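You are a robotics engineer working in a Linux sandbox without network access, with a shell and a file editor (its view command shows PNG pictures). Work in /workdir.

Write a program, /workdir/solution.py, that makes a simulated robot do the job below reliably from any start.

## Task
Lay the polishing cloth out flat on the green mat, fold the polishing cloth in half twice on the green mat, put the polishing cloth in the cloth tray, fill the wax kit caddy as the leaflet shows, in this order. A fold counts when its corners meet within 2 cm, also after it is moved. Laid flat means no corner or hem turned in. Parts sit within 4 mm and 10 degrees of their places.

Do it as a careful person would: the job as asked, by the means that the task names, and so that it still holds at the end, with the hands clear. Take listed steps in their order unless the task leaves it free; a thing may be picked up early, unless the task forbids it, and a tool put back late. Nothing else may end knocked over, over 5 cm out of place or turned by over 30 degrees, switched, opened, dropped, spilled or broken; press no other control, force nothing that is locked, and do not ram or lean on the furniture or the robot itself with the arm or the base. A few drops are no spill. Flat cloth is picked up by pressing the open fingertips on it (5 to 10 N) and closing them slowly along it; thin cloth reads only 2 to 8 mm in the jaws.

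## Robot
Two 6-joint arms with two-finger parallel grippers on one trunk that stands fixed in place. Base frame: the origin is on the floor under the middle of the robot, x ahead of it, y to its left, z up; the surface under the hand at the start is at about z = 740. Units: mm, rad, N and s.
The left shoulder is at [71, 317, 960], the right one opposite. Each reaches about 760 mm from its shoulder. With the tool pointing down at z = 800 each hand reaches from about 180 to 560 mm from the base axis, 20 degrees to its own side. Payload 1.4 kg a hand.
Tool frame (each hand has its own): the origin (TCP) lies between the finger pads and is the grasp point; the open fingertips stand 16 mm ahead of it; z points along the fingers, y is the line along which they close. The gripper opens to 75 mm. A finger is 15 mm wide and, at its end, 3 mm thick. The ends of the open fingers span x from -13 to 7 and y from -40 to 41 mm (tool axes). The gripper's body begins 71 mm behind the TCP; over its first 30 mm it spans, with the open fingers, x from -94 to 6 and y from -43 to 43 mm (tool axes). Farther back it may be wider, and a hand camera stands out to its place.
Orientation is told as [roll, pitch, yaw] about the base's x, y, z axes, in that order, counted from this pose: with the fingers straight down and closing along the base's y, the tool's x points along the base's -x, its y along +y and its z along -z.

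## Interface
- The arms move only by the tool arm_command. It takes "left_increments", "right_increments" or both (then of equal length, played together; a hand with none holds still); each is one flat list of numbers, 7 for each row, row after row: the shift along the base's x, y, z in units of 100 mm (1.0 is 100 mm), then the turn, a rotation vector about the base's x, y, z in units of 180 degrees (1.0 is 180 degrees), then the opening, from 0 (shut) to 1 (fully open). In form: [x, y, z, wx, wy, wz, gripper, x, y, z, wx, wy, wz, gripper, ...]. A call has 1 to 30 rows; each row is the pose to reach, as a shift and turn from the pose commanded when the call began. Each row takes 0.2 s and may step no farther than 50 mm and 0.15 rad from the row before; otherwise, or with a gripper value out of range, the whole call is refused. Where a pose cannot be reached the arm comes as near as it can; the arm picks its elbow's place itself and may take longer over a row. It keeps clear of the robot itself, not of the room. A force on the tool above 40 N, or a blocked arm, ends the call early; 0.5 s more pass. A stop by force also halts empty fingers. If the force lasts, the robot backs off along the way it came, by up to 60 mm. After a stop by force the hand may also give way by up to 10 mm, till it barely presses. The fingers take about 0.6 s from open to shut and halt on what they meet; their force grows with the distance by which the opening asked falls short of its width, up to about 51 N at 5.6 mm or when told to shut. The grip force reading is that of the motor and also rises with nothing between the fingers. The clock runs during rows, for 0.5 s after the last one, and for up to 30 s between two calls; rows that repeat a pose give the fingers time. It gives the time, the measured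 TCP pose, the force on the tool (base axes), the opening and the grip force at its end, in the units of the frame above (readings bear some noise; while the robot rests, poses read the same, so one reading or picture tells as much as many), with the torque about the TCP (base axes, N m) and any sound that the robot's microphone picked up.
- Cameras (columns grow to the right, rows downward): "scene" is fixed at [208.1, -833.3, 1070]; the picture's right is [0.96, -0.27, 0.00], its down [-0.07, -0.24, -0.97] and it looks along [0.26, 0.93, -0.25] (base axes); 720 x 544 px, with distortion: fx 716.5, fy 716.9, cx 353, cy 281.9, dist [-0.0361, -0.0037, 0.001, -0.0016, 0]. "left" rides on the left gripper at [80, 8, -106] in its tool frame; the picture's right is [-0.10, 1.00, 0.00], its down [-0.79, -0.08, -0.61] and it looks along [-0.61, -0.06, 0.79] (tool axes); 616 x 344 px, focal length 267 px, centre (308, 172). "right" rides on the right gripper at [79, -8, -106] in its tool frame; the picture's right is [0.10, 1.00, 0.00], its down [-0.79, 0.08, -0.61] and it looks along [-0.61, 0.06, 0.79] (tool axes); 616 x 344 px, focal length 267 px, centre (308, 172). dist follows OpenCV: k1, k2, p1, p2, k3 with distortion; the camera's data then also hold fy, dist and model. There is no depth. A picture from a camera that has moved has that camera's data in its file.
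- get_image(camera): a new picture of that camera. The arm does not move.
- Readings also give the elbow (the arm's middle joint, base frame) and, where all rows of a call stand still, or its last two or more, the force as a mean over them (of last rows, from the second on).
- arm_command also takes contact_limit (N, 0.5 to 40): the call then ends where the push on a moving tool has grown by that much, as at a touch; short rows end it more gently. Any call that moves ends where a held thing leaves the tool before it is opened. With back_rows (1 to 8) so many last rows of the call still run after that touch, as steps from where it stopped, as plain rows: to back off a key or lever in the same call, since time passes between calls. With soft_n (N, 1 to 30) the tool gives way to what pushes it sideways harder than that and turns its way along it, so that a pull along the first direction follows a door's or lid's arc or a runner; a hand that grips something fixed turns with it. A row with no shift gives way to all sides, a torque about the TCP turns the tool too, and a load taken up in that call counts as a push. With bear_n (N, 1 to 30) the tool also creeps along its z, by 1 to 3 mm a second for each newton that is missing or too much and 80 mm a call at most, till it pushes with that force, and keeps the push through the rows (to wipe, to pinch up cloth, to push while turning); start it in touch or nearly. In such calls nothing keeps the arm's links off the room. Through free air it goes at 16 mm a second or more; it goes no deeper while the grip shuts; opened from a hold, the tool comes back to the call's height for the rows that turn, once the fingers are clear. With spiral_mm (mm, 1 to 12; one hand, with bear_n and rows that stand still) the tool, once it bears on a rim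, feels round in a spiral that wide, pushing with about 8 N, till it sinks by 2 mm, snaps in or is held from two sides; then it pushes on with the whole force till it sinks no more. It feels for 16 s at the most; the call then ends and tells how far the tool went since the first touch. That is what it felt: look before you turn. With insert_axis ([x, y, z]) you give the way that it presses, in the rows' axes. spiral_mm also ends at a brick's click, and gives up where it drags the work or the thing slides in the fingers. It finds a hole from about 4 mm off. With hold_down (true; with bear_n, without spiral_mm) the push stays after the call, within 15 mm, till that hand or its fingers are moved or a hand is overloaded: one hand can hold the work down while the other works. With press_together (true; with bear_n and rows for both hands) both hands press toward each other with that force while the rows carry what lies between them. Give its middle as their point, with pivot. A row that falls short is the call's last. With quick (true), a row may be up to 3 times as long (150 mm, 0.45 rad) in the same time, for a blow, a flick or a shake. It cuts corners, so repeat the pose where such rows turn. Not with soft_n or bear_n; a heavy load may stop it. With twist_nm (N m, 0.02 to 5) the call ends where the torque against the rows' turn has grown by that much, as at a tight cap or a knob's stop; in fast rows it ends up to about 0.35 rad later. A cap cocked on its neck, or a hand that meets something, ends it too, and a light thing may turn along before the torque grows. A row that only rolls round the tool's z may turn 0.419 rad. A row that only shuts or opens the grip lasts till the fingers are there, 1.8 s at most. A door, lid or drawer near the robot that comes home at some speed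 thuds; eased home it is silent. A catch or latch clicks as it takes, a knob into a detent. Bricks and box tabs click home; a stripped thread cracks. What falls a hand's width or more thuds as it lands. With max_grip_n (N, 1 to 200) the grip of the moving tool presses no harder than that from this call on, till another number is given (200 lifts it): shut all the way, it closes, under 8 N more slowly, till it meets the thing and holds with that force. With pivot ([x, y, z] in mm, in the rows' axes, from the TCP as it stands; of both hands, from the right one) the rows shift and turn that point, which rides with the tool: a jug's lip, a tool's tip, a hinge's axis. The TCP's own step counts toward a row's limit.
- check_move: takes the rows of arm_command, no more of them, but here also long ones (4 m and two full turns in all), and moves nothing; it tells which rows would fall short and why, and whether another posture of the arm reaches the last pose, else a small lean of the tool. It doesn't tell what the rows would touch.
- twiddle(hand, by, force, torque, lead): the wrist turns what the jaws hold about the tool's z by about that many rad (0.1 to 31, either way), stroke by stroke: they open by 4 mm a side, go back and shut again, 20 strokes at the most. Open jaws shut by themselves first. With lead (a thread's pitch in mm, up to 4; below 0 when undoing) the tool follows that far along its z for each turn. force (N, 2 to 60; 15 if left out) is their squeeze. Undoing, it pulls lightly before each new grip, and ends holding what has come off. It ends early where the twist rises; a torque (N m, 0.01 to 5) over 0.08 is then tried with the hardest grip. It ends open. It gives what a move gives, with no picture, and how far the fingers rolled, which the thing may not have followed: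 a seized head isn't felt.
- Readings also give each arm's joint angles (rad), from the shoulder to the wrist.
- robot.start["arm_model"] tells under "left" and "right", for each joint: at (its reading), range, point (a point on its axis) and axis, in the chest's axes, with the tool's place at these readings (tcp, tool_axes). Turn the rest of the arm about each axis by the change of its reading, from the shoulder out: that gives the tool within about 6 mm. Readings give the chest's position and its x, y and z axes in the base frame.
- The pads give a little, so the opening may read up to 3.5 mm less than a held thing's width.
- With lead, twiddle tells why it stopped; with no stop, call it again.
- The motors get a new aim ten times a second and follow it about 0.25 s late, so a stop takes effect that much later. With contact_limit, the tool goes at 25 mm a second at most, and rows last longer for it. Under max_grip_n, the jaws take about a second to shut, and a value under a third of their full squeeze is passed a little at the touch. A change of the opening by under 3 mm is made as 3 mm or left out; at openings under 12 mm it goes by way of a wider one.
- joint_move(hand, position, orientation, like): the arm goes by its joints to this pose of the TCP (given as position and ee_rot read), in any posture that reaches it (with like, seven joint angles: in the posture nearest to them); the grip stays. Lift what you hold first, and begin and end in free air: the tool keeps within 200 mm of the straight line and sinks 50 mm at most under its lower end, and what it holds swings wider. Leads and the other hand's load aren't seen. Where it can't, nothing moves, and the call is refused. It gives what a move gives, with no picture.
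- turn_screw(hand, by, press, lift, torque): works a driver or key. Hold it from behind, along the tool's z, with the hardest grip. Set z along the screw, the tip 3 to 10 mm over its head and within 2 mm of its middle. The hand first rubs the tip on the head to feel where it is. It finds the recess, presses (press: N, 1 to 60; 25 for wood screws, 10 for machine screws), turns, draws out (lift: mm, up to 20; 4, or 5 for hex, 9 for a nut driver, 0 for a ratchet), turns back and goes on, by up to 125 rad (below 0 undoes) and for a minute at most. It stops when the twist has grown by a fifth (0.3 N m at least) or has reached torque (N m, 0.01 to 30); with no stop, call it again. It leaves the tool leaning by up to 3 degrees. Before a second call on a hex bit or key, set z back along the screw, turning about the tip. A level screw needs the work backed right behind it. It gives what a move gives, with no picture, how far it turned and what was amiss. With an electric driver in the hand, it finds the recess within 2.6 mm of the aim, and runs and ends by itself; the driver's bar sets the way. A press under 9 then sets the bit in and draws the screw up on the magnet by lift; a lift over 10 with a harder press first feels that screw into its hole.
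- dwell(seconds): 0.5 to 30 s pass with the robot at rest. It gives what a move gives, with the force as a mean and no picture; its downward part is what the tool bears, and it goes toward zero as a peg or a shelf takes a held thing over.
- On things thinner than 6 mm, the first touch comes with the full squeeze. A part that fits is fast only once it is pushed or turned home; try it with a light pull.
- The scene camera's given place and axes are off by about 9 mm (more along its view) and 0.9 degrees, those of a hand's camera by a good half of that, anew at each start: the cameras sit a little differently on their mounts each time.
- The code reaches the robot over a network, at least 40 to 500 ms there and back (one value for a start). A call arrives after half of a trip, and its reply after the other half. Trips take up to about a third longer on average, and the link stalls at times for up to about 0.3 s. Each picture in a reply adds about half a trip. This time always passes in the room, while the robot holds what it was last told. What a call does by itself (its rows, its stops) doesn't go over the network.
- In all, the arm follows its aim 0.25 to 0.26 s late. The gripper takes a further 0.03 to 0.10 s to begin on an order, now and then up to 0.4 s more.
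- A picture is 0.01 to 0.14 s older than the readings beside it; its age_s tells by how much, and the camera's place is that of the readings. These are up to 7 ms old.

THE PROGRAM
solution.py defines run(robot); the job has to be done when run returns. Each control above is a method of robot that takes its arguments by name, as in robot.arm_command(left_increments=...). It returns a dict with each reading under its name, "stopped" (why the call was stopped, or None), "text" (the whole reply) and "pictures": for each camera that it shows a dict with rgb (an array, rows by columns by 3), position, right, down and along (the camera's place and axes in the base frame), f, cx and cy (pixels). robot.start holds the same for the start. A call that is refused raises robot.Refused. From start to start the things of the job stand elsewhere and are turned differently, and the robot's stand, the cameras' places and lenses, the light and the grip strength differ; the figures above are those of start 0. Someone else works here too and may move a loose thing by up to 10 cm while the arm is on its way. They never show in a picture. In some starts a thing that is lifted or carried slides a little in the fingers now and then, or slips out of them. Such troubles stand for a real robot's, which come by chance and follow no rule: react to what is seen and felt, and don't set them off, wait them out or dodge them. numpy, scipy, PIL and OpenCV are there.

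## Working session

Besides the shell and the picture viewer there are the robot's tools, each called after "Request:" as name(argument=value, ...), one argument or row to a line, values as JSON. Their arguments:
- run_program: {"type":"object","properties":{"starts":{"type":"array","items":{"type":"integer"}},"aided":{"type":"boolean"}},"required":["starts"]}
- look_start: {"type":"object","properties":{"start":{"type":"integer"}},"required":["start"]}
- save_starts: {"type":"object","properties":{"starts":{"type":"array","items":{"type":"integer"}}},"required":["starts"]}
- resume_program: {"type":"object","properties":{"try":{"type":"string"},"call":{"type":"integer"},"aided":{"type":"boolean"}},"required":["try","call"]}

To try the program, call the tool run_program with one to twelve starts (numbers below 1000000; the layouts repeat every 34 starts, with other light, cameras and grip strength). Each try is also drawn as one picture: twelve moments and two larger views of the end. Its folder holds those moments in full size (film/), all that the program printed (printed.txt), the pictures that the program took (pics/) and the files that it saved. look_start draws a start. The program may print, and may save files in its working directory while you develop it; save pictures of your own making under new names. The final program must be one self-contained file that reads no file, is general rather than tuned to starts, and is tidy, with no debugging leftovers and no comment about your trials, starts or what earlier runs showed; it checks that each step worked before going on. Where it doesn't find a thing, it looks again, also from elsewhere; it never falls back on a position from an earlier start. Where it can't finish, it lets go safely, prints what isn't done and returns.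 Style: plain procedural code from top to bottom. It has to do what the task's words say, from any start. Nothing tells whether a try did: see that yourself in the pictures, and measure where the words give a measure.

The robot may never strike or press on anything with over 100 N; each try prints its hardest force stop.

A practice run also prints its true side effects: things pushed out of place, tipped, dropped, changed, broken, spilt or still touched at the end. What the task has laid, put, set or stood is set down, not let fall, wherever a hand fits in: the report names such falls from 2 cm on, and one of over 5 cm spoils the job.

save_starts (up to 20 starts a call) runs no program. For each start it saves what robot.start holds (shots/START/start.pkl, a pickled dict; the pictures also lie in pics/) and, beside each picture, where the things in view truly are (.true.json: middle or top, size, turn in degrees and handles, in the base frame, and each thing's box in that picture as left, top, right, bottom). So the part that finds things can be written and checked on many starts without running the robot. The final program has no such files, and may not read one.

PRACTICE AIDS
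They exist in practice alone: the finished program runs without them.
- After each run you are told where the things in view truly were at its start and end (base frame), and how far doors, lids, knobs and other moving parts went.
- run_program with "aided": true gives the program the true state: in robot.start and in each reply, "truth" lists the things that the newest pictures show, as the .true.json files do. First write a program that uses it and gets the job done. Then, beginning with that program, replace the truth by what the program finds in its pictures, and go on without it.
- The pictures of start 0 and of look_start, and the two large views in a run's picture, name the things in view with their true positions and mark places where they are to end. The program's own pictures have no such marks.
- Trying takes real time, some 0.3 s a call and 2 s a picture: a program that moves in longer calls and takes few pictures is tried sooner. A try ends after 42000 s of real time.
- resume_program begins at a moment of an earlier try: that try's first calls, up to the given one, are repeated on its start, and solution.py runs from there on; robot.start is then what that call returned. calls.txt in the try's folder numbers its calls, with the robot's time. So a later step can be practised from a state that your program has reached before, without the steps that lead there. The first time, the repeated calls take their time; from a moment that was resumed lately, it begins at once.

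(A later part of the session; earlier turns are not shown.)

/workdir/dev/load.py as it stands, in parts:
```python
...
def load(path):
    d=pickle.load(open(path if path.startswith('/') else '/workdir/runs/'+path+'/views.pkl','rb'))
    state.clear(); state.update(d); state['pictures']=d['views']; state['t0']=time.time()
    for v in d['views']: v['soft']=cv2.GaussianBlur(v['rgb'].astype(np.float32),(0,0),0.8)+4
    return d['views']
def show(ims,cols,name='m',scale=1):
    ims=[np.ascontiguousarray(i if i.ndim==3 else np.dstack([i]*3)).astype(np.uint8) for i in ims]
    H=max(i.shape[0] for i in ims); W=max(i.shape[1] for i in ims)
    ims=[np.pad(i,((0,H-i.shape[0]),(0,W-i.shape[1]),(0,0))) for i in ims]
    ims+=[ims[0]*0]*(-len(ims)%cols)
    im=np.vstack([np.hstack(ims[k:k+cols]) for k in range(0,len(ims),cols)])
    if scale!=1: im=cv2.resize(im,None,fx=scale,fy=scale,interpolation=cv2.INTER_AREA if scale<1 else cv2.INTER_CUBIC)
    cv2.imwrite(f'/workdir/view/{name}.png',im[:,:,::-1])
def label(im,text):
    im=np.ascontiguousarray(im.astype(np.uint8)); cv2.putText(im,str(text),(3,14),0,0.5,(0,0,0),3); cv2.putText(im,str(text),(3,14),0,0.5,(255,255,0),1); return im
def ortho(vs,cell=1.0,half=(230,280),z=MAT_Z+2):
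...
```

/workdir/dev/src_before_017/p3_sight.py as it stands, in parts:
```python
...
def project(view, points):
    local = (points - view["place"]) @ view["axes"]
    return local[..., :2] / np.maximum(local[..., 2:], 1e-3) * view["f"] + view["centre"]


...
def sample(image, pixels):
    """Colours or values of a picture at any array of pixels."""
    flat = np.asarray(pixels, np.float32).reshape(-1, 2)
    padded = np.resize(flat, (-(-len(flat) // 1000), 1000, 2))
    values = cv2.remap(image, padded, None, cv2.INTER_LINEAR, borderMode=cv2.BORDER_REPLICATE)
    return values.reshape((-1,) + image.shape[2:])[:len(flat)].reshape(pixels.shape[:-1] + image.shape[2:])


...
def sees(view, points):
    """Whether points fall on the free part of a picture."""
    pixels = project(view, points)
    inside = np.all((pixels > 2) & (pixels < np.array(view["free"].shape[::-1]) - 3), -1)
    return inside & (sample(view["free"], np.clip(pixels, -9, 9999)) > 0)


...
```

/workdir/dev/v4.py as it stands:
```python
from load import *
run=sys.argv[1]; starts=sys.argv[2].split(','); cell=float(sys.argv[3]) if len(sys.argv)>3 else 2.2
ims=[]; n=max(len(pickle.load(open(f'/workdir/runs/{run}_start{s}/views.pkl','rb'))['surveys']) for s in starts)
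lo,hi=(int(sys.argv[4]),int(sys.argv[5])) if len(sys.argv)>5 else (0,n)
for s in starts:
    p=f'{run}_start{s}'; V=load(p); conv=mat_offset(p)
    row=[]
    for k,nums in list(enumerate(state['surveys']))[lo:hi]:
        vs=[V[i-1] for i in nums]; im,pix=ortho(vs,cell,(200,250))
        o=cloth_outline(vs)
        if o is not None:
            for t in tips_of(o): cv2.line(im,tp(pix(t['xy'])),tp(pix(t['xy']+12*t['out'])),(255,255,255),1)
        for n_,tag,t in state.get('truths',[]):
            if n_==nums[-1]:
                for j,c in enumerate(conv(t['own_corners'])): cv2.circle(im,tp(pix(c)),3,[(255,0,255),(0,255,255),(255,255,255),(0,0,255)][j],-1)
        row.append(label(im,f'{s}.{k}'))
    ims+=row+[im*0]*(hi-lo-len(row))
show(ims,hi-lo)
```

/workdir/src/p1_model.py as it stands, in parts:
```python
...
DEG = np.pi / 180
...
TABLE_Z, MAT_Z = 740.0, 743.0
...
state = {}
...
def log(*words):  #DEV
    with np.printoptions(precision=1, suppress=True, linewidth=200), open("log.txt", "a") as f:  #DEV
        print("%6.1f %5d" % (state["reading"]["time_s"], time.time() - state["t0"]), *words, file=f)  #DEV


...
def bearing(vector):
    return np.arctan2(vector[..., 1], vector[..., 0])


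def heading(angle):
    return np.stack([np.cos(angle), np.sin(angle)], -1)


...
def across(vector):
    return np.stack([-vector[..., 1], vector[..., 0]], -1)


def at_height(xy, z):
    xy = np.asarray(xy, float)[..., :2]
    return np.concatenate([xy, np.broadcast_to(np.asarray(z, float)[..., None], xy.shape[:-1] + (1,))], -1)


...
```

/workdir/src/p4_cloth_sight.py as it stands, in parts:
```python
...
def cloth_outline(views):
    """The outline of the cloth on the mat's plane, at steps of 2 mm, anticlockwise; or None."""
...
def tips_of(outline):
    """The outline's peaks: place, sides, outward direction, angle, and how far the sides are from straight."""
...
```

```bash
cd /workdir; cat dev/e12.py | head -80; sed -n '/^def pinch_options/,/^def leeway/p' runs/017_start0/solution.py | head -60
```

```text
def resync(hand):
    _, _, position, axes = chain(hand, state["aim"][hand])
    rot = Rotation.from_matrix(axes @ TOOL_DOWN.T).as_euler("xyz")
    state["reading"] = state["robot"].joint_move(hand=hand, position=position.tolist(), orientation=rot.tolist(), like=state["reading"][hand + "_joint angles"])


def pose_for(hand, xy, yaw, wish=0.0):
    tilt = np.arange(-40, 43, 2) * DEG
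    axes = tool_turn(yaw, tilt)
    touch = apply(axes, np.c_[5.5 * np.clip(tilt * 20, -1, 1), 0 * tilt, 0 * tilt + TIP_AHEAD])
    place = at_height(xy, MAT_Z + 3) - touch
    ok = np.min([slack(motor_angles(hand, place + rise * UP, axes)) for rise in (-25, 0, 50)], 0) > 0.01
    k = np.argmin(np.where(ok, np.abs(tilt - wish), 9))
    log("pose", hand, place[k], tilt[k] / DEG, ok[k])
    return place[k], axes[k]


def ridge(poses, opening, shifts=None, bear=7, count=12):
    shifts = shifts or {hand: np.zeros(3) for hand in poses}
    for hand, (p, a) in poses.items():
        state["holding"][hand] = {"sweep": 0}
        travel(hand, motor_angles(hand, p + 50 * UP, a), opening[hand], ignore=("arm",) if len(state["pictures"]) > 12 else ())
    play({hand: line_rows(hand, state["goal"][hand], p + 14 * UP, a, 16) for hand, (p, a) in poses.items()})
    settle(poses, 2.0, 2)
    play({hand: line_rows(hand, state["goal"][hand], p - 2 * UP, a, 8) for hand, (p, a) in poses.items()})
    for hand in poses:
        look(hand)["tag"] = "pinch"
    for _ in range(3):
        n = int(max(jaw_width(hand) for hand in poses) / 4.2) + 1
        paths = {hand: np.vstack([[state["goal"][hand]] * 3, motor_angles(hand, *straight(goal_pose(hand), (p + shifts[hand] - 2 * UP, a), n))]) for hand, (p, a) in poses.items()}
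        if play(paths, {hand: np.r_[[jaw_width(hand)] * 3, np.linspace(jaw_width(hand), 0, n + 1)[1:]] for hand in poses}, rest=1, bear_n=bear):
            break
    for hand in poses:
        look(hand)["tag"] = "shut"
    cloth_truth("shut")
    play({hand: line_rows(hand, state["goal"][hand], p + shifts[hand] + 45 * UP, a, 14) for hand, (p, a) in poses.items()})
    for hand in poses:
        resync(hand)
    log("RIDGE", [jaw_width(hand) for hand in poses])


def probe(poses):
    increments = {}
    for hand, (p, a) in poses.items():
        _, _, origin, origin_axes = chain(hand, state["aim"][hand])
        _, _, p, a = chain(hand, motor_angles(hand, p, a))
        if np.isnan(p).any():
            return "nan"
        increments[hand + "_increments"] = np.r_[(p - origin) / 100, turn_between(origin_axes, a) / np.pi, 0.6].tolist()
    return state["robot"].check_move(**increments)["text"]


def rigid(start, moves, step=20.0):
    """Both hands shift together, each keeping its axes."""
    along = np.r_[0, np.cumsum(length(np.diff(np.vstack([start, moves]), axis=0)))]
    marks = np.linspace(0, along[-1], int(along[-1] / step) + 2)[1:]
    shift = np.stack([np.interp(marks, along, c) for c in np.vstack([start, moves]).T], -1) - start
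    paths = {}
    for hand in HANDS:
        position, axes = goal_pose(hand)
        back = state.setdefault("base axes", {}).setdefault(hand, axes)
        extra = np.arange(0, 50, 2) * DEG
        options = motor_angles(hand, (position + shift)[:, None], spun(-extra[:, None] * back[:, 1]) @ back)
        need = np.argmax(slack(options) > 0.005, 1).astype(float)
        for k in range(len(need) - 2, -1, -1):
            need[k] = max(need[k], need[k + 1] - 2)
        for k in range(1, len(need)):
            need[k] = max(need[k], need[k - 1] - 2)
        paths[hand] = options[np.arange(len(need)), need.astype(int)]
        log("extra tilt", hand, need * 2)
    log("slack", [slack(rows).min() for rows in paths.values()])
    return play(paths)


def iron(hand, outer, way, opening, bear, stroke):
    way = unit(way)
    yaw = min((bearing(way) + np.pi / 2, bearing(way) - np.pi / 2), key=lambda yaw: abs(wrapped(yaw - bearing(outer - SHOULDER[hand][:2]))))
    p, a = pose_for(hand, outer - way * opening / 2, yaw)
    travel(hand, motor_angles(hand, p + 50 * UP, a), opening)
    slide(hand, p + 25 * UP)
def pinch_options(hand, point, closing, leeway, bite=0.0, later=None):
    """Ways to pinch the cloth at a point, the jaws closing about along a bearing; the best first.

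    With no bite both fingers gather a ridge. With a bite the point is on a hem and the bearing leads off the
    cloth: one finger pins the cloth that far inside, and the other sweeps the hem up against it.
    later tells where the hand is to go with the cloth and by how much it is to turn it.
    """
    change, flip, tilt = combinations(np.arange(-leeway, leeway + 1, 7.5) * DEG, [0, np.pi], np.arange(-40, 43, 4) * DEG)
    way, yaw = heading(closing + change), closing + change + flip - np.pi / 2
    opening = bite + 14 if bite else RIDGE_OPENING
    axes = tool_turn(yaw, tilt, -1.5 * DEG * np.cos(flip) * bool(bite))
    touch = apply(axes, np.c_[5.5 * np.clip(tilt * 20, -1, 1), 0 * tilt, 0 * tilt + TIP_AHEAD])
    ends = at_height(point - bite * way, MAT_Z + 2.5) - touch
    starts = ends + at_height(way, 0) * opening / 2 * bool(bite)
    q = np.array([motor_angles(hand, place + rise * UP, axes) for place, rise in ((starts, 0), (ends, 0), (starts, 45), (ends, 30))])
    q = np.concatenate([q, q[:2] + PINCH_PUSH * yielding(hand, q[:2])])
    cost = 0.7 * np.abs(tilt) + np.abs(change) + 0.15 * np.abs(q[0, :, 5])
    if later is not None:
        cost += 1.5 * np.maximum(np.abs(wrapped(yaw + later[1] - bearing(later[0] - SHOULDER[hand][:2]))) - 1.75, 0)
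    usable = np.nonzero((slack(q[:4]).min(0) > 0.01) & (slack(q[4:]).min(0) > -0.02))[0]
    gap = clearance(hand, q[:3, usable], opening + 8, ("arm",)).min(0) if len(usable) else np.zeros(0)
    cost[usable] += np.maximum(25 - gap, 0) / 25
    return [{"cost": cost[k], "start": starts[k], "end": ends[k], "axes": axes[k], "opening": opening, "yaw": yaw[k], "q": q[:2, k],
             "gathered": point + np.outer([0, 0] if bite else [-opening / 2, opening / 2], way[k]), "swept": bool(bite)}
            for k in sorted(usable[gap > 8], key=lambda k: cost[k])]


def best_pair(options, count=40):
    """The best pinches for both hands that leave a gap between the arms, and their cost; or None."""
    left, right = (sorted(options[hand], key=lambda plan: plan["cost"])[:count] for hand in HANDS)
    if not left or not right:
        return None
    gap = arms_gap("left", np.array([plan["q"] for plan in left])[:, None], np.array([plan["q"] for plan in right])).min(-1)
    cost = np.add.outer([plan["cost"] for plan in left], [plan["cost"] for plan in right]) + np.maximum(35 - gap, 0) / 25
    i, j = np.unravel_index(np.argmin(np.where(gap > 10, cost, np.inf)), cost.shape)
    return {"cost": cost[i, j], "plans": {"left": left[i], "right": right[j]}} if gap[i, j] > 10 else None


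def pinch(plans, lift=25.0):
    """Press the open fingertips down and close them along the cloth. Tells whether every hand holds cloth."""
    for hand in sorted(plans, key=lambda name: name != near_hand()):
        plan = state["holding"][hand] = plans[hand]
        travel(hand, motor_angles(hand, plan["start"] + 45 * UP, plan["axes"]), plan["opening"])
    play({hand: line_rows(hand, state["goal"][hand], plan["start"] + 14 * UP, plan["axes"], 16) for hand, plan in plans.items()})
    settle(plans, 2.0, 2)
    play({hand: motor_angles(hand, *straight(goal_pose(hand), (plan["start"], plan["axes"]), 2)) for hand, plan in plans.items()},
         rest=2, push=PINCH_PUSH * np.array([0, 0.2, 0.6, 1]))
    for hand in plans:  #DEV
        look(hand)["tag"] = "pinch"  #DEV
    for _ in range(3):
        count = int(max(jaw_width(hand) for hand in plans) / 4.2) + 1
        if play({hand: motor_angles(hand, *straight(goal_pose(hand), (plan["end"], plan["axes"]), count)) for hand, plan in plans.items()},
                {hand: np.linspace(jaw_width(hand), 0, count + 1)[1:] for hand in plans}, rest=2, push=PINCH_PUSH):
            break
    play({hand: motor_angles(hand, plan["end"] + np.outer([0, 0.4, 1], lift * UP), plan["axes"]) for hand, plan in plans.items()})
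    for hand in plans:  #DEV
        look(hand)["tag"] = "lifted"  #DEV
    log("PINCHED", [(hand, jaw_width(hand), "hem" if plan["swept"] else "ridge", int(plan["yaw"] / DEG), int(leaning(hand, plan["end"], plan["axes"])[0] / DEG)) for hand, plan in plans.items()])  #DEV
    return holds()
```

```bash
cd /workdir; sed -n '/^def pinch_options/,/^def best_pair/p;/^def plan_pinch/,/^def best/p' runs/010_start3/solution.py | head -50; sed -n '/^def fold_/,$p' runs/010_start3/solution.py | grep -v "^LAYOUTS\|^RESUME\|^BLOB" | cut -c1-220 | head -70; grep -A14 "^ 44[0-9]" runs/010_start3/log.txt | cut -c1-200 | head -24
```

```text
def plan_pinch(hand, outline, point, closing, leeway=90, other=None, later=None, bite=None):
    """The best way to pinch the cloth at a point near its border, the jaws closing about along a bearing; or None.

    Flat cloth buckles only if a finger meets its hem from the mat. So either both fingers stand beside
    the cloth, or one pins it while the other sweeps the hem up against it.
    later tells where the hand is to go with the cloth and by how much it is to turn it.
    """
    bite = state.get("bite", 30.0) if bite is None else bite
    change, flip, tilt = combinations(np.arange(-leeway, leeway + 1, 7.5) * DEG, [0, np.pi], np.arange(-40, 43, 4) * DEG)
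    way, yaw = heading(closing + change + flip), closing + change + flip - np.pi / 2
    ahead, behind = beside(outline, point, way), beside(outline, point, -way)
    sweep = np.where(ahead + behind < FULL_OPENING - 18, 0, np.where(ahead < behind, 1, -1))
    hem = np.minimum(np.minimum(ahead, behind), 45)
    opening = np.where(sweep == 0, np.minimum(ahead + behind + 28, FULL_OPENING), bite + 13)
    shut = np.where(sweep == 0, (ahead - behind) / 2, sweep * (hem - bite))
    axes = tool_turn(yaw, tilt, -sweep * state.get("roll", 1.5) * DEG)
    touch = apply(axes, np.c_[5.5 * np.clip(tilt * 20, -1, 1), 0 * tilt, 0 * tilt + TIP_AHEAD])
    starts, ends = (at_height(point + along[:, None] * way, MAT_Z + 3) - touch for along in (shut + sweep * opening / 2, shut))
    q = np.array([motor_angles(hand, place + rise * UP, axes) for place, rise in ((starts, 0), (starts, 50), (starts, -13), (ends, -13), (ends, 40))])
    cost = 0.7 * np.abs(tilt) + np.abs(change) + 0.15 * np.abs(q[0, :, 5]) + np.maximum(hem - 30, 0) / 15
    if later is not None:
        cost += 0.5 * np.maximum(np.abs(wrapped(yaw + later[1] - bearing(later[0] - SHOULDER[hand]))) - 1.75, 0)
    usable = np.nonzero(slack(q).min(0) > 0.01)[0]
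    if not len(usable):
        return None
    gap = clearance(hand, q[:2, usable], 60.0, ("arm",) if other is None else (), other).min(0)
    cost = np.where(gap < 8, np.inf, cost[usable] + np.maximum(25 - gap, 0) / 25)
    if not np.isfinite(cost.min()):
        return None
    best = usable[np.argmin(cost)]
    hems = [ahead[best], -behind[best]] if sweep[best] == 0 else [sweep[best] * hem[best]]
    return {"cost": cost.min(), "start": starts[best], "end": ends[best], "axes": axes[best], "opening": float(opening[best]), "sweep": sweep[best],
            "yaw": yaw[best], "q": q[0, best], "gathered": point + np.array([shut[best], *hems])[:, None] * way[best]}


def pinch(plans):
    """Press the open fingertips down and close them along the cloth. Tells whether every hand holds cloth."""
    for hand in sorted(plans, key=lambda name: name != near_hand()):
        plan = state["holding"][hand] = plans[hand]
        travel(hand, motor_angles(hand, plan["start"] + 50 * UP, plan["axes"]), plan["opening"])
    play({hand: line_rows(hand, state["goal"][hand], plan["start"] + 10 * UP, plan["axes"], 16) for hand, plan in plans.items()})
    settle(plans, 2.0, 1)
    play({hand: line_rows(hand, state["goal"][hand], plan["start"] - 11 * UP, plan["axes"], 8) for hand, plan in plans.items()})
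    for hand in plans:  #DEV
        look(hand)["tag"] = "pinch"  #DEV
    for _ in range(3):
        count = int(max(jaw_width(hand) for hand in plans) / 5) + 1
        if play({hand: motor_angles(hand, *straight(goal_pose(hand), (plan["end"] - 10 * UP, plan["axes"]), count)) for hand, plan in plans.items()},
                {hand: np.linspace(jaw_width(hand), 0, count + 1)[1:] for hand in plans}, rest=1):
            break
 441.6   363   left 16 rows to [ 404.5   49.2 1030.3] off [-0.5  1.  -5.1] F [-1.7, 1.1, -3.3] w 74.7  
 441.6   367   picture 18 left
 441.6   367     mat points 202 of 204 rms 0.12 surprise 0.7 shift [-0.1  0.3  0.2] turn [ 0.1 -0.  -0. ]
 441.6   370 TRUTH survey [[-151, 171, 3], [-139, -171, 1], [-118, -159, 7], [-133, 145, 3]] open 0.5 top 33.0 sides [342.  25. 304.  32.] diag [332. 316.]
 441.6   370 ACT fold2
 447.4   383   left 16 rows to [352.2 304.1 812. ] off [-3.  -1.7 -4.6] F [0.5, 0.8, -0.3] w 52.7  
 449.0   390   left 3 rows to [352.2 304.1 772. ] off [-0.4 -1.  -1.4] F [2.0, -1.1, 1.6] w 52.7  
 450.5   405   left 3 rows to [352.2 304.1 751. ] off [-0.7 -1.  10.8] F [-5.1, 0.0, 12.7] w 52.7  
 450.5   413   picture 19 left
 454.5   462   left 12 rows to [351.9 277.6 752. ] off [-2.1 14.1 11.3] F [0.0, 4.6, 12.2] w 3.7  
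 454.5   470   picture 20 left
 456.7   499   left 3 rows to [351.9 277.6 787. ] off [-1.6  2.1 -3.9] F [0.5, 0.7, -2.8] w 3.7  
 456.7   504   picture 21 left
 456.7   504 PINCHED [3.7] [(1, 53, 0)]
 461.8   564   left 17 rows to [ 351.8  267.2 1109. ] off [ 0.1 -1.5 -3. ] F [-3.2, 0.6, -5.3] w 3.7  
 466.6   615   left 18 rows to [348.9  12.3 889. ] off [-0.1  0.5 -1.4] F [-4.4, 4.8, 0.0] w 3.7  
 466.6   620   picture 22 left
 466.6   620     mat points 208 of 227 rms 0.21 surprise 1.7 shift [ 0.7  0.5 -0.7] turn [-0.1 -0.1 -0. ]
 466.6   620 SPOTTED [[2.0, 98.0], [-152.0, 98.0]] [[54.0, 98.0], [-152.0, 98.0]]
 466.6   627 TRUTH apex [[-126, -122, 82], [-58, 97, 17], [-70, 84, 17], [-108, -106, 124]] open 0.32 top 147.0 sides [238.  18. 221.  48.] diag [223. 235.]
 471.3   656   left 12 rows to [376.9 196.6 779. ] off [ 0.2 -0.5 -0.9] F [2.2, -1.1, 2.4] w 3.7  
```

```bash
cd /workdir/dev; python3 - <<'E'
from load import *
V=load('010_start3')
t=[v for v in V if v.get('tag')]
print([(v['number'],v['hand'][0],v['tag']) for v in t], len(V))
ims=[label(v['rgb'][20:290,148:468].copy(),f"010/{v['number']} {v['hand'][0]} {v.get('tag')}") for v in V[-10:]]
show(ims,5)
E
```

```text
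[(4, 'l', 'pinch'), (5, 'r', 'pinch'), (6, 'l', 'shut'), (7, 'r', 'shut'), (8, 'l', 'lifted'), (9, 'r', 'lifted'), (10, 'l', 'apex'), (11, 'r', 'apex'), (12, 'l', 'held'), (13, 'r', 'held'), (14, 'l', 'opened'), (15, 'r', 'opened'), (19, 'l', 'pinch'), (20, 'l', 'shut'), (21, 'l', 'lifted'), (22, 'l', 'apex'), (23, 'l', 'held'), (24, 'l', 'opened')] 27
```

View /workdir/view/m.png

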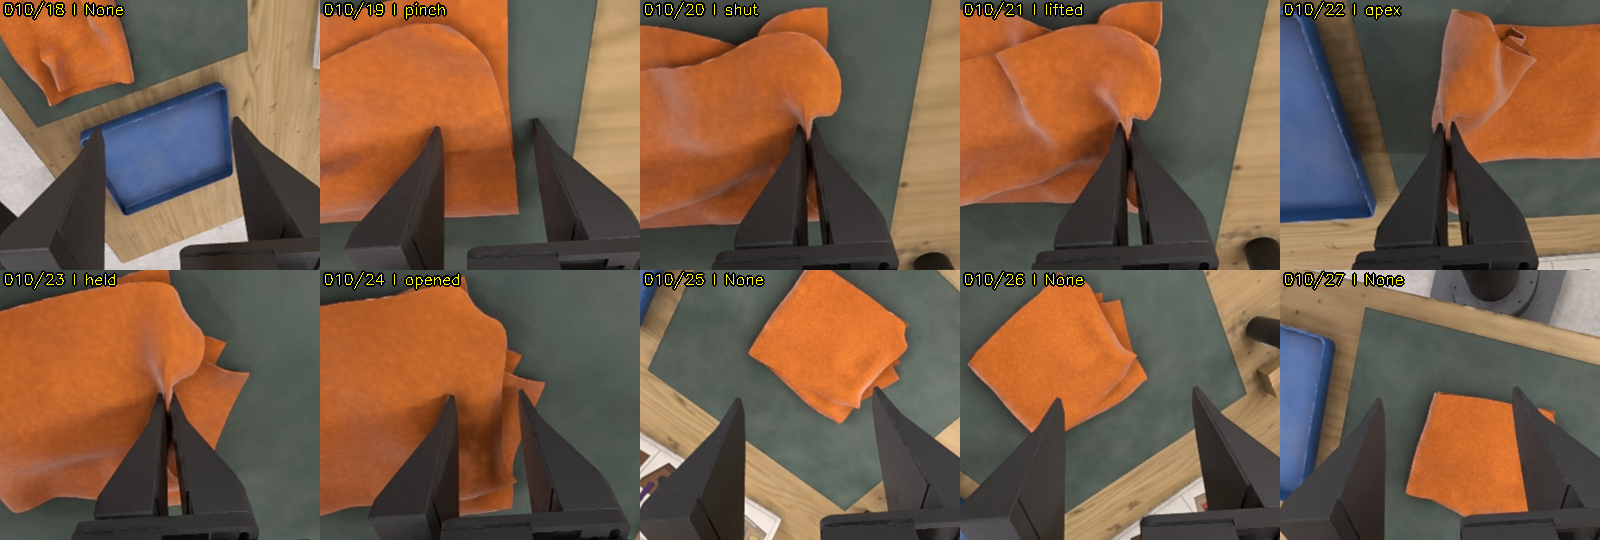

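```bash
cd /workdir/dev; python3 v4.py 017 6,7,9,12,22,27 2.4 0 9; for s in 6 7 9 12 22 27; do echo "== $s"; grep -h "ACT\|PINCHED" ../runs/017_start$s/log.txt | cut -c14-100 | sed 's/\[array.*//; s/{.*//; s/PINCHED//; s/ACT /\n/' | tr -d "'" | awk '{printf "%s ", $0} END {print ""}' | cut -c1-900; done
```

```text
== 6
 any [108.  54.]  [(right, 3.7, ridge, -32, 2)]  corner [ -28.9 -109.1]  [(right, 2.7, ridge, 103, 0)]  corner [ -36.9 -155.2]  [(right, 2.4, ridge, 90, 0)]  corner [ 102.2 -185.3]  [(right, 2.4, ridge, -87, 0)]  diagonal 452.91475527751703   [(left, 2.4, ridge, 271, 0), (right, 3.1, ridge, 95, 0)]  hem 300.0   [(left, 3.1, ridge, 287, 6), (right, 1.7, hem, 147, 0)]  hem 300.0   [(left, 1.7, hem, -23, 34), (right, 2.0, hem, 6, 21)]  corner [ 115.1 -116.1]  [(right, 3.4, ridge, -36, 0)] 
== 7
 any [92.6  8. ]  [(left, 3.0, ridge, -19, 0)]  corner [ -88.4 -102.4]  [(left, 2.4, ridge, -56, 0)]  corner [ -70.9 -143.7]  [(left, 1.9, ridge, -101, 0)]  corner [-100.1 -197.3]  [(left, 3.5, ridge, -77, 0)]  corner [ -14.  -169.4]  [(left, 0.0, ridge, -77, 0)]  corner [ -21.  -172.2]  [(left, 1.6, ridge, -74, 0)]  corner [-108.5 -200.6]  [(left, 8.4, ridge, -118, 0)]  diagonal 439.4208119224852   [(left, 2.4, ridge, 277, 0), (right, 0.0, ridge, 105, 0)] 
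== 9
 any [ 81.8 120.8]  [(right, 4.8, ridge, 48, 27)]  corner [ -79.5 -232.8]  [(right, 2.5, ridge, -89, 1)]  diagonal 439.6933767875919   [(left, 2.5, ridge, 304, 0), (right, 12.5, ridge, 82, 0)]  diagonal 445.30445144019745   [(left, 2.5, ridge, 288, 8), (right, 3.5, ridge, 66, 2)]  hem 300.0   [(left, 2.8, ridge, 245, 4), (right, 0.0, ridge, 351, 24)]  hem 300.0   [(left, 3.0, ridge, 242, 6), (right, 2.0, hem, 38, 39)]  any [-70.1 -94.7]  [(right, 1.8, ridge, -81, 0)]  corner [ -81.4 -240.2]  [(right, 2.5, ridge, -85, -7)] 
== 12
 any [ -79.6 -139.3]  [(right, 3.5, ridge, 68, 0)]  corner [  16.1 -170.9]  [(right, 2.6, ridge, -75, 0)]  diagonal 455.86286307080223   [(left, 3.3, ridge, 270, -8), (right, 3.3, ridge, 76, 0)]  hem 360.0   [(left, 0.0, hem, -42, 34), (right, 3.1, ridge, 110, 0)]  hem 300.0   [(left, 3.1, ridge, 267, 17), (right, 1.8, hem, 49, 0)]  hem 360.0   [(left, 2.2, ridge, -34, 37), (right, 1.1, hem, -7, 19)]  hem 360.0   [(left, 2.0, ridge, -3, 36), (right, 3.1, ridge, -18, 15)]  hem 360.0   [(left, 1.8, hem, 266, 1), (right, 1.8, hem, 86, 1)] 
== 22
 any [89.2 10.4]  [(left, 3.2, ridge, -27, 0)]  corner [ -32.9 -140.9]  [(left, 2.5, ridge, -89, 0)]  diagonal 412.80465886927414   [(left, 2.5, ridge, 292, 0), (right, 2.2, ridge, -7, 25)]  any [149.3 200.1]  [(left, 2.6, ridge, 47, 13)]  corner [   6.1 -209.5]  [(left, 2.3, ridge, -61, 0)]  diagonal 422.6581681259619   [(left, 2.5, ridge, 302, 0), (right, 2.2, ridge, 86, 3)]  hem 360.0   [(left, 0.0, hem, -41, 0), (right, 10.5, ridge, 66, 31)]  hem 360.0   [(left, 0.0, hem, -38, 0), (right, 3.0, ridge, 59, 33)] 
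== 27
 any [-164.7   -3.1]  [(right, 2.4, ridge, 38, 0)]  corner [  82.5 -123.2]  [(right, 3.0, ridge, -47, 5)]  diagonal 460.8500960919626   [(left, 3.0, ridge, 289, -5), (right, 2.4, ridge, 101, 0)]  diagonal 439.6003795728511   [(left, 3.3, ridge, 259, 0), (right, 3.9, ridge, 90, 0)]  hem 300.0   [(left, 3.0, ridge, 280, 3), (right, 0.0, hem, 52, 19)]  hem 300.0   [(left, 3.6, ridge, 275, 4), (right, 1.5, hem, 51, 23)]  any [-63.4 -61.6]  [(right, 2.7, ridge, 76, 0)]  corner [  39.3 -197.4]  [(right, 3.6, ridge, -54, 0)] 
```

View /workdir/view/m.png

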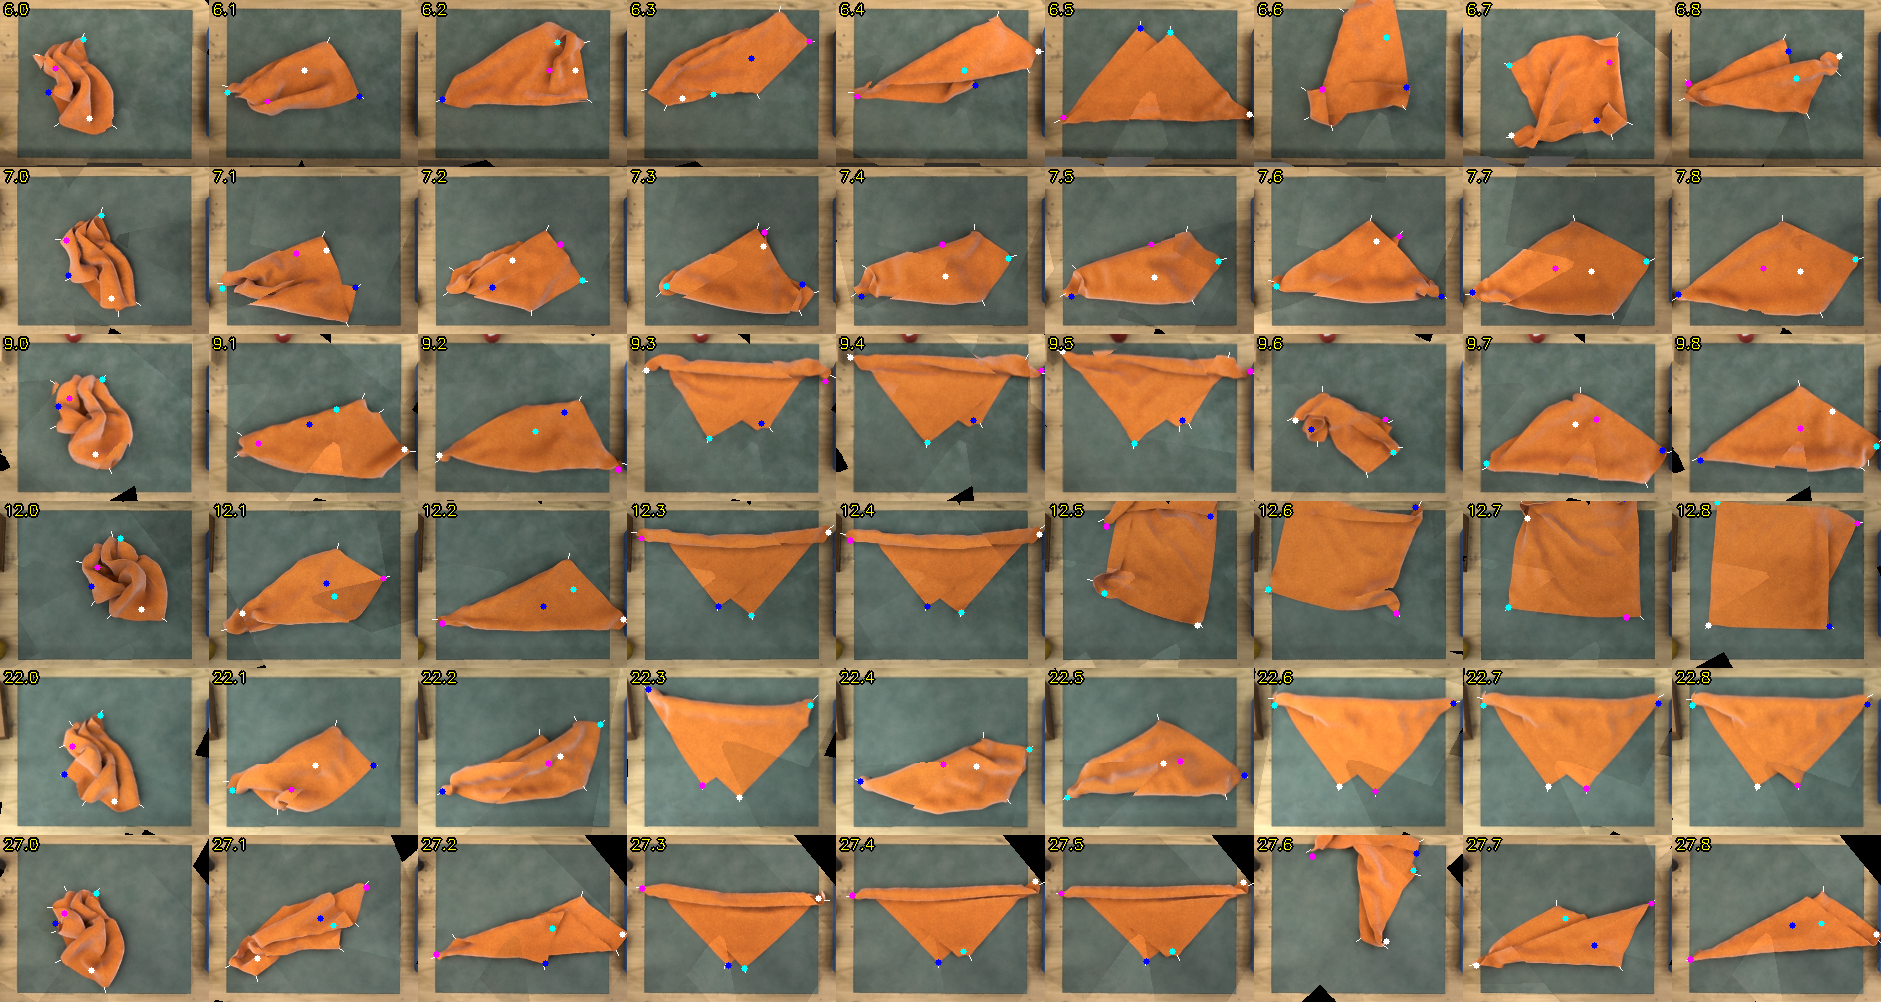

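```bash
cd /workdir/dev; python3 v4.py 009 0,1,2,3,4,5,6,7 2.6 0 10 2>&1 | tail -3; for s in 0 1 2 3 4 5 6 7; do echo "== $s $(grep -h PARAMS ../runs/009_start$s/log.txt | cut -c14-100)"; grep -h "ACT" ../runs/009_start$s/log.txt | cut -c18-30 | sed 's/\[.*//' | awk '{printf "%s; ", $0} END {print ""}' | cut -c1-900; done
```

```text
== 0 layout 0 PARAMS 4 6 30.0
any ; corner ; diagonal 414.; edge 340.0 1.; any ; corner ; diagonal 396.; 
== 1 layout 1 PARAMS 16 14 30.0
any ; corner ; diagonal 451.; edge 340.0 1.; any ; corner ; diagonal 415.; 
== 2 layout 2 PARAMS 4 24 24.0
any ; corner ; corner ; diagonal 423.; diagonal 426.; edge 340.0 1.; any ; 
== 3 layout 3 PARAMS 16 6 24.0
any ; corner ; diagonal 450.; edge 340.0 1.; edge 340.0 1.; edge 340.0 -1; edge 280.0 -1; 
== 4 layout 4 PARAMS 4 14 30.0
any ; corner ; corner ; 
== 5 layout 5 PARAMS 16 24 30.0
any ; corner ; diagonal 437.; diagonal 430.; diagonal 435.; edge 340.0 1.; edge 340.0 1.; fold hem; 
== 6 layout 6 PARAMS 4 6 24.0
any ; corner ; corner ; corner ; diagonal 430.; edge 340.0 1.; any ; 
== 7 layout 7 PARAMS 16 14 24.0
any ; edge 280.0 1.; corner ; corner ; corner ; corner ; corner ; 
```

View /workdir/view/m.png

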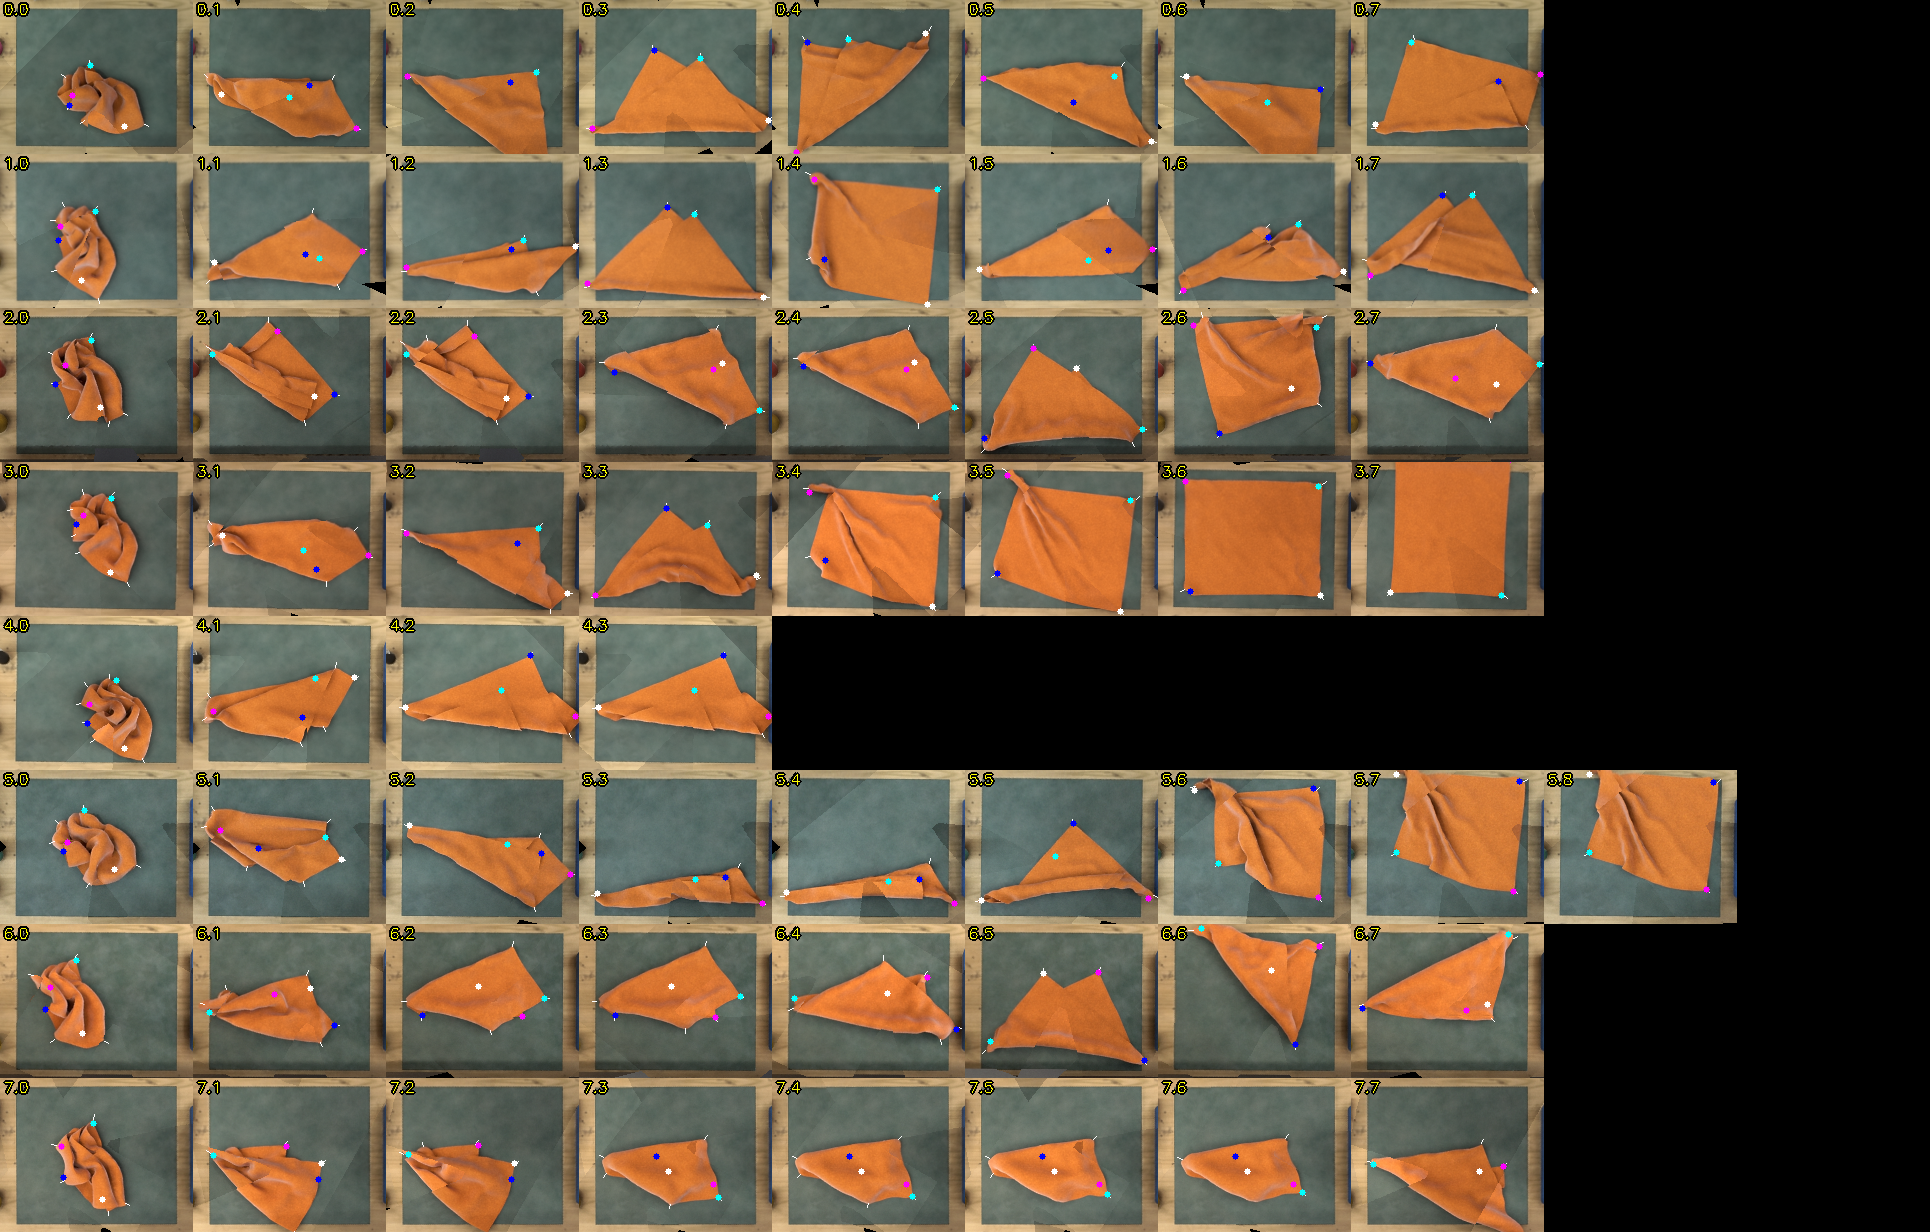

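```bash
cd /workdir/dev
cat > v11.py <<'E'
from load import *
cases=[('017_start0',4),('017_start1',3),('017_start3',3),('017_start4',3),('017_start5',3),('017_start6',5),('017_start9',3),('017_start12',3),('017_start22',6),('017_start27',3),('009_start0',3),('009_start1',3),('009_start3',3),('009_start6',5),('017_start3',5)]
def hem_line(views, tip, side):
    best=0
    along=np.arange(75,190,3.0); off=np.arange(-14,14.1,0.7)
    tot=0
    for v in views:
        scores=[]
        for a in np.arange(-7,7.1,1)*DEG:
            d=heading(bearing(side)+a)
            P=at_height(tip+55*side+(along[:,None,None]-55)*d+off[None,:,None]*across(d),MAT_Z+3)
            ok=sees(v,P).all(1)
            if ok.sum()<20: scores.append(0); continue
            g=np.log(sample(v['soft'],project(v,P)).sum(-1))[ok]
            e=g[:,4:]-g[:,:-4]; e=e-gaussian_filter1d(e,5,axis=1)
            scores.append(np.abs(np.mean(np.clip(e,-.06,.06),0)).max())
        tot=max(tot,max(scores))
    return tot
ims=[]
for p,k in cases:
    V=load(p); vs=[V[i-1] for i in state['surveys'][k]]
    o=cloth_outline(vs); tips=tips_of(o); c=o.mean(0)
    pk=sorted([t for t in tips if abs(t['xy'][1]-c[1])<110 and 60*DEG<t['angle']<120*DEG],key=lambda t:-t['xy'][1])
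    im,pix=ortho(vs,0.8,(200,250))
    txt=''
    if len(pk)==2:
        for a,b in (pk,pk[::-1]):
            side=a['sides'][np.argmax(a['sides']@(b['xy']-a['xy']))]
            txt+=' %.0f'%(1000*hem_line(vs,a['xy'],side))
        m=pix((pk[0]['xy']+pk[1]['xy'])/2*0.4+0.6*c)
    else: m=pix(c)
    im=np.pad(im,((200,200),(200,200),(0,0)))[m[1]+200-140:m[1]+200+140,m[0]+200-190:m[0]+200+190]
    ims.append(label(im,p[:3]+'/'+p[9:]+txt))
show(ims,5)
E
python3 v11.py
```

```text
(no output)
```

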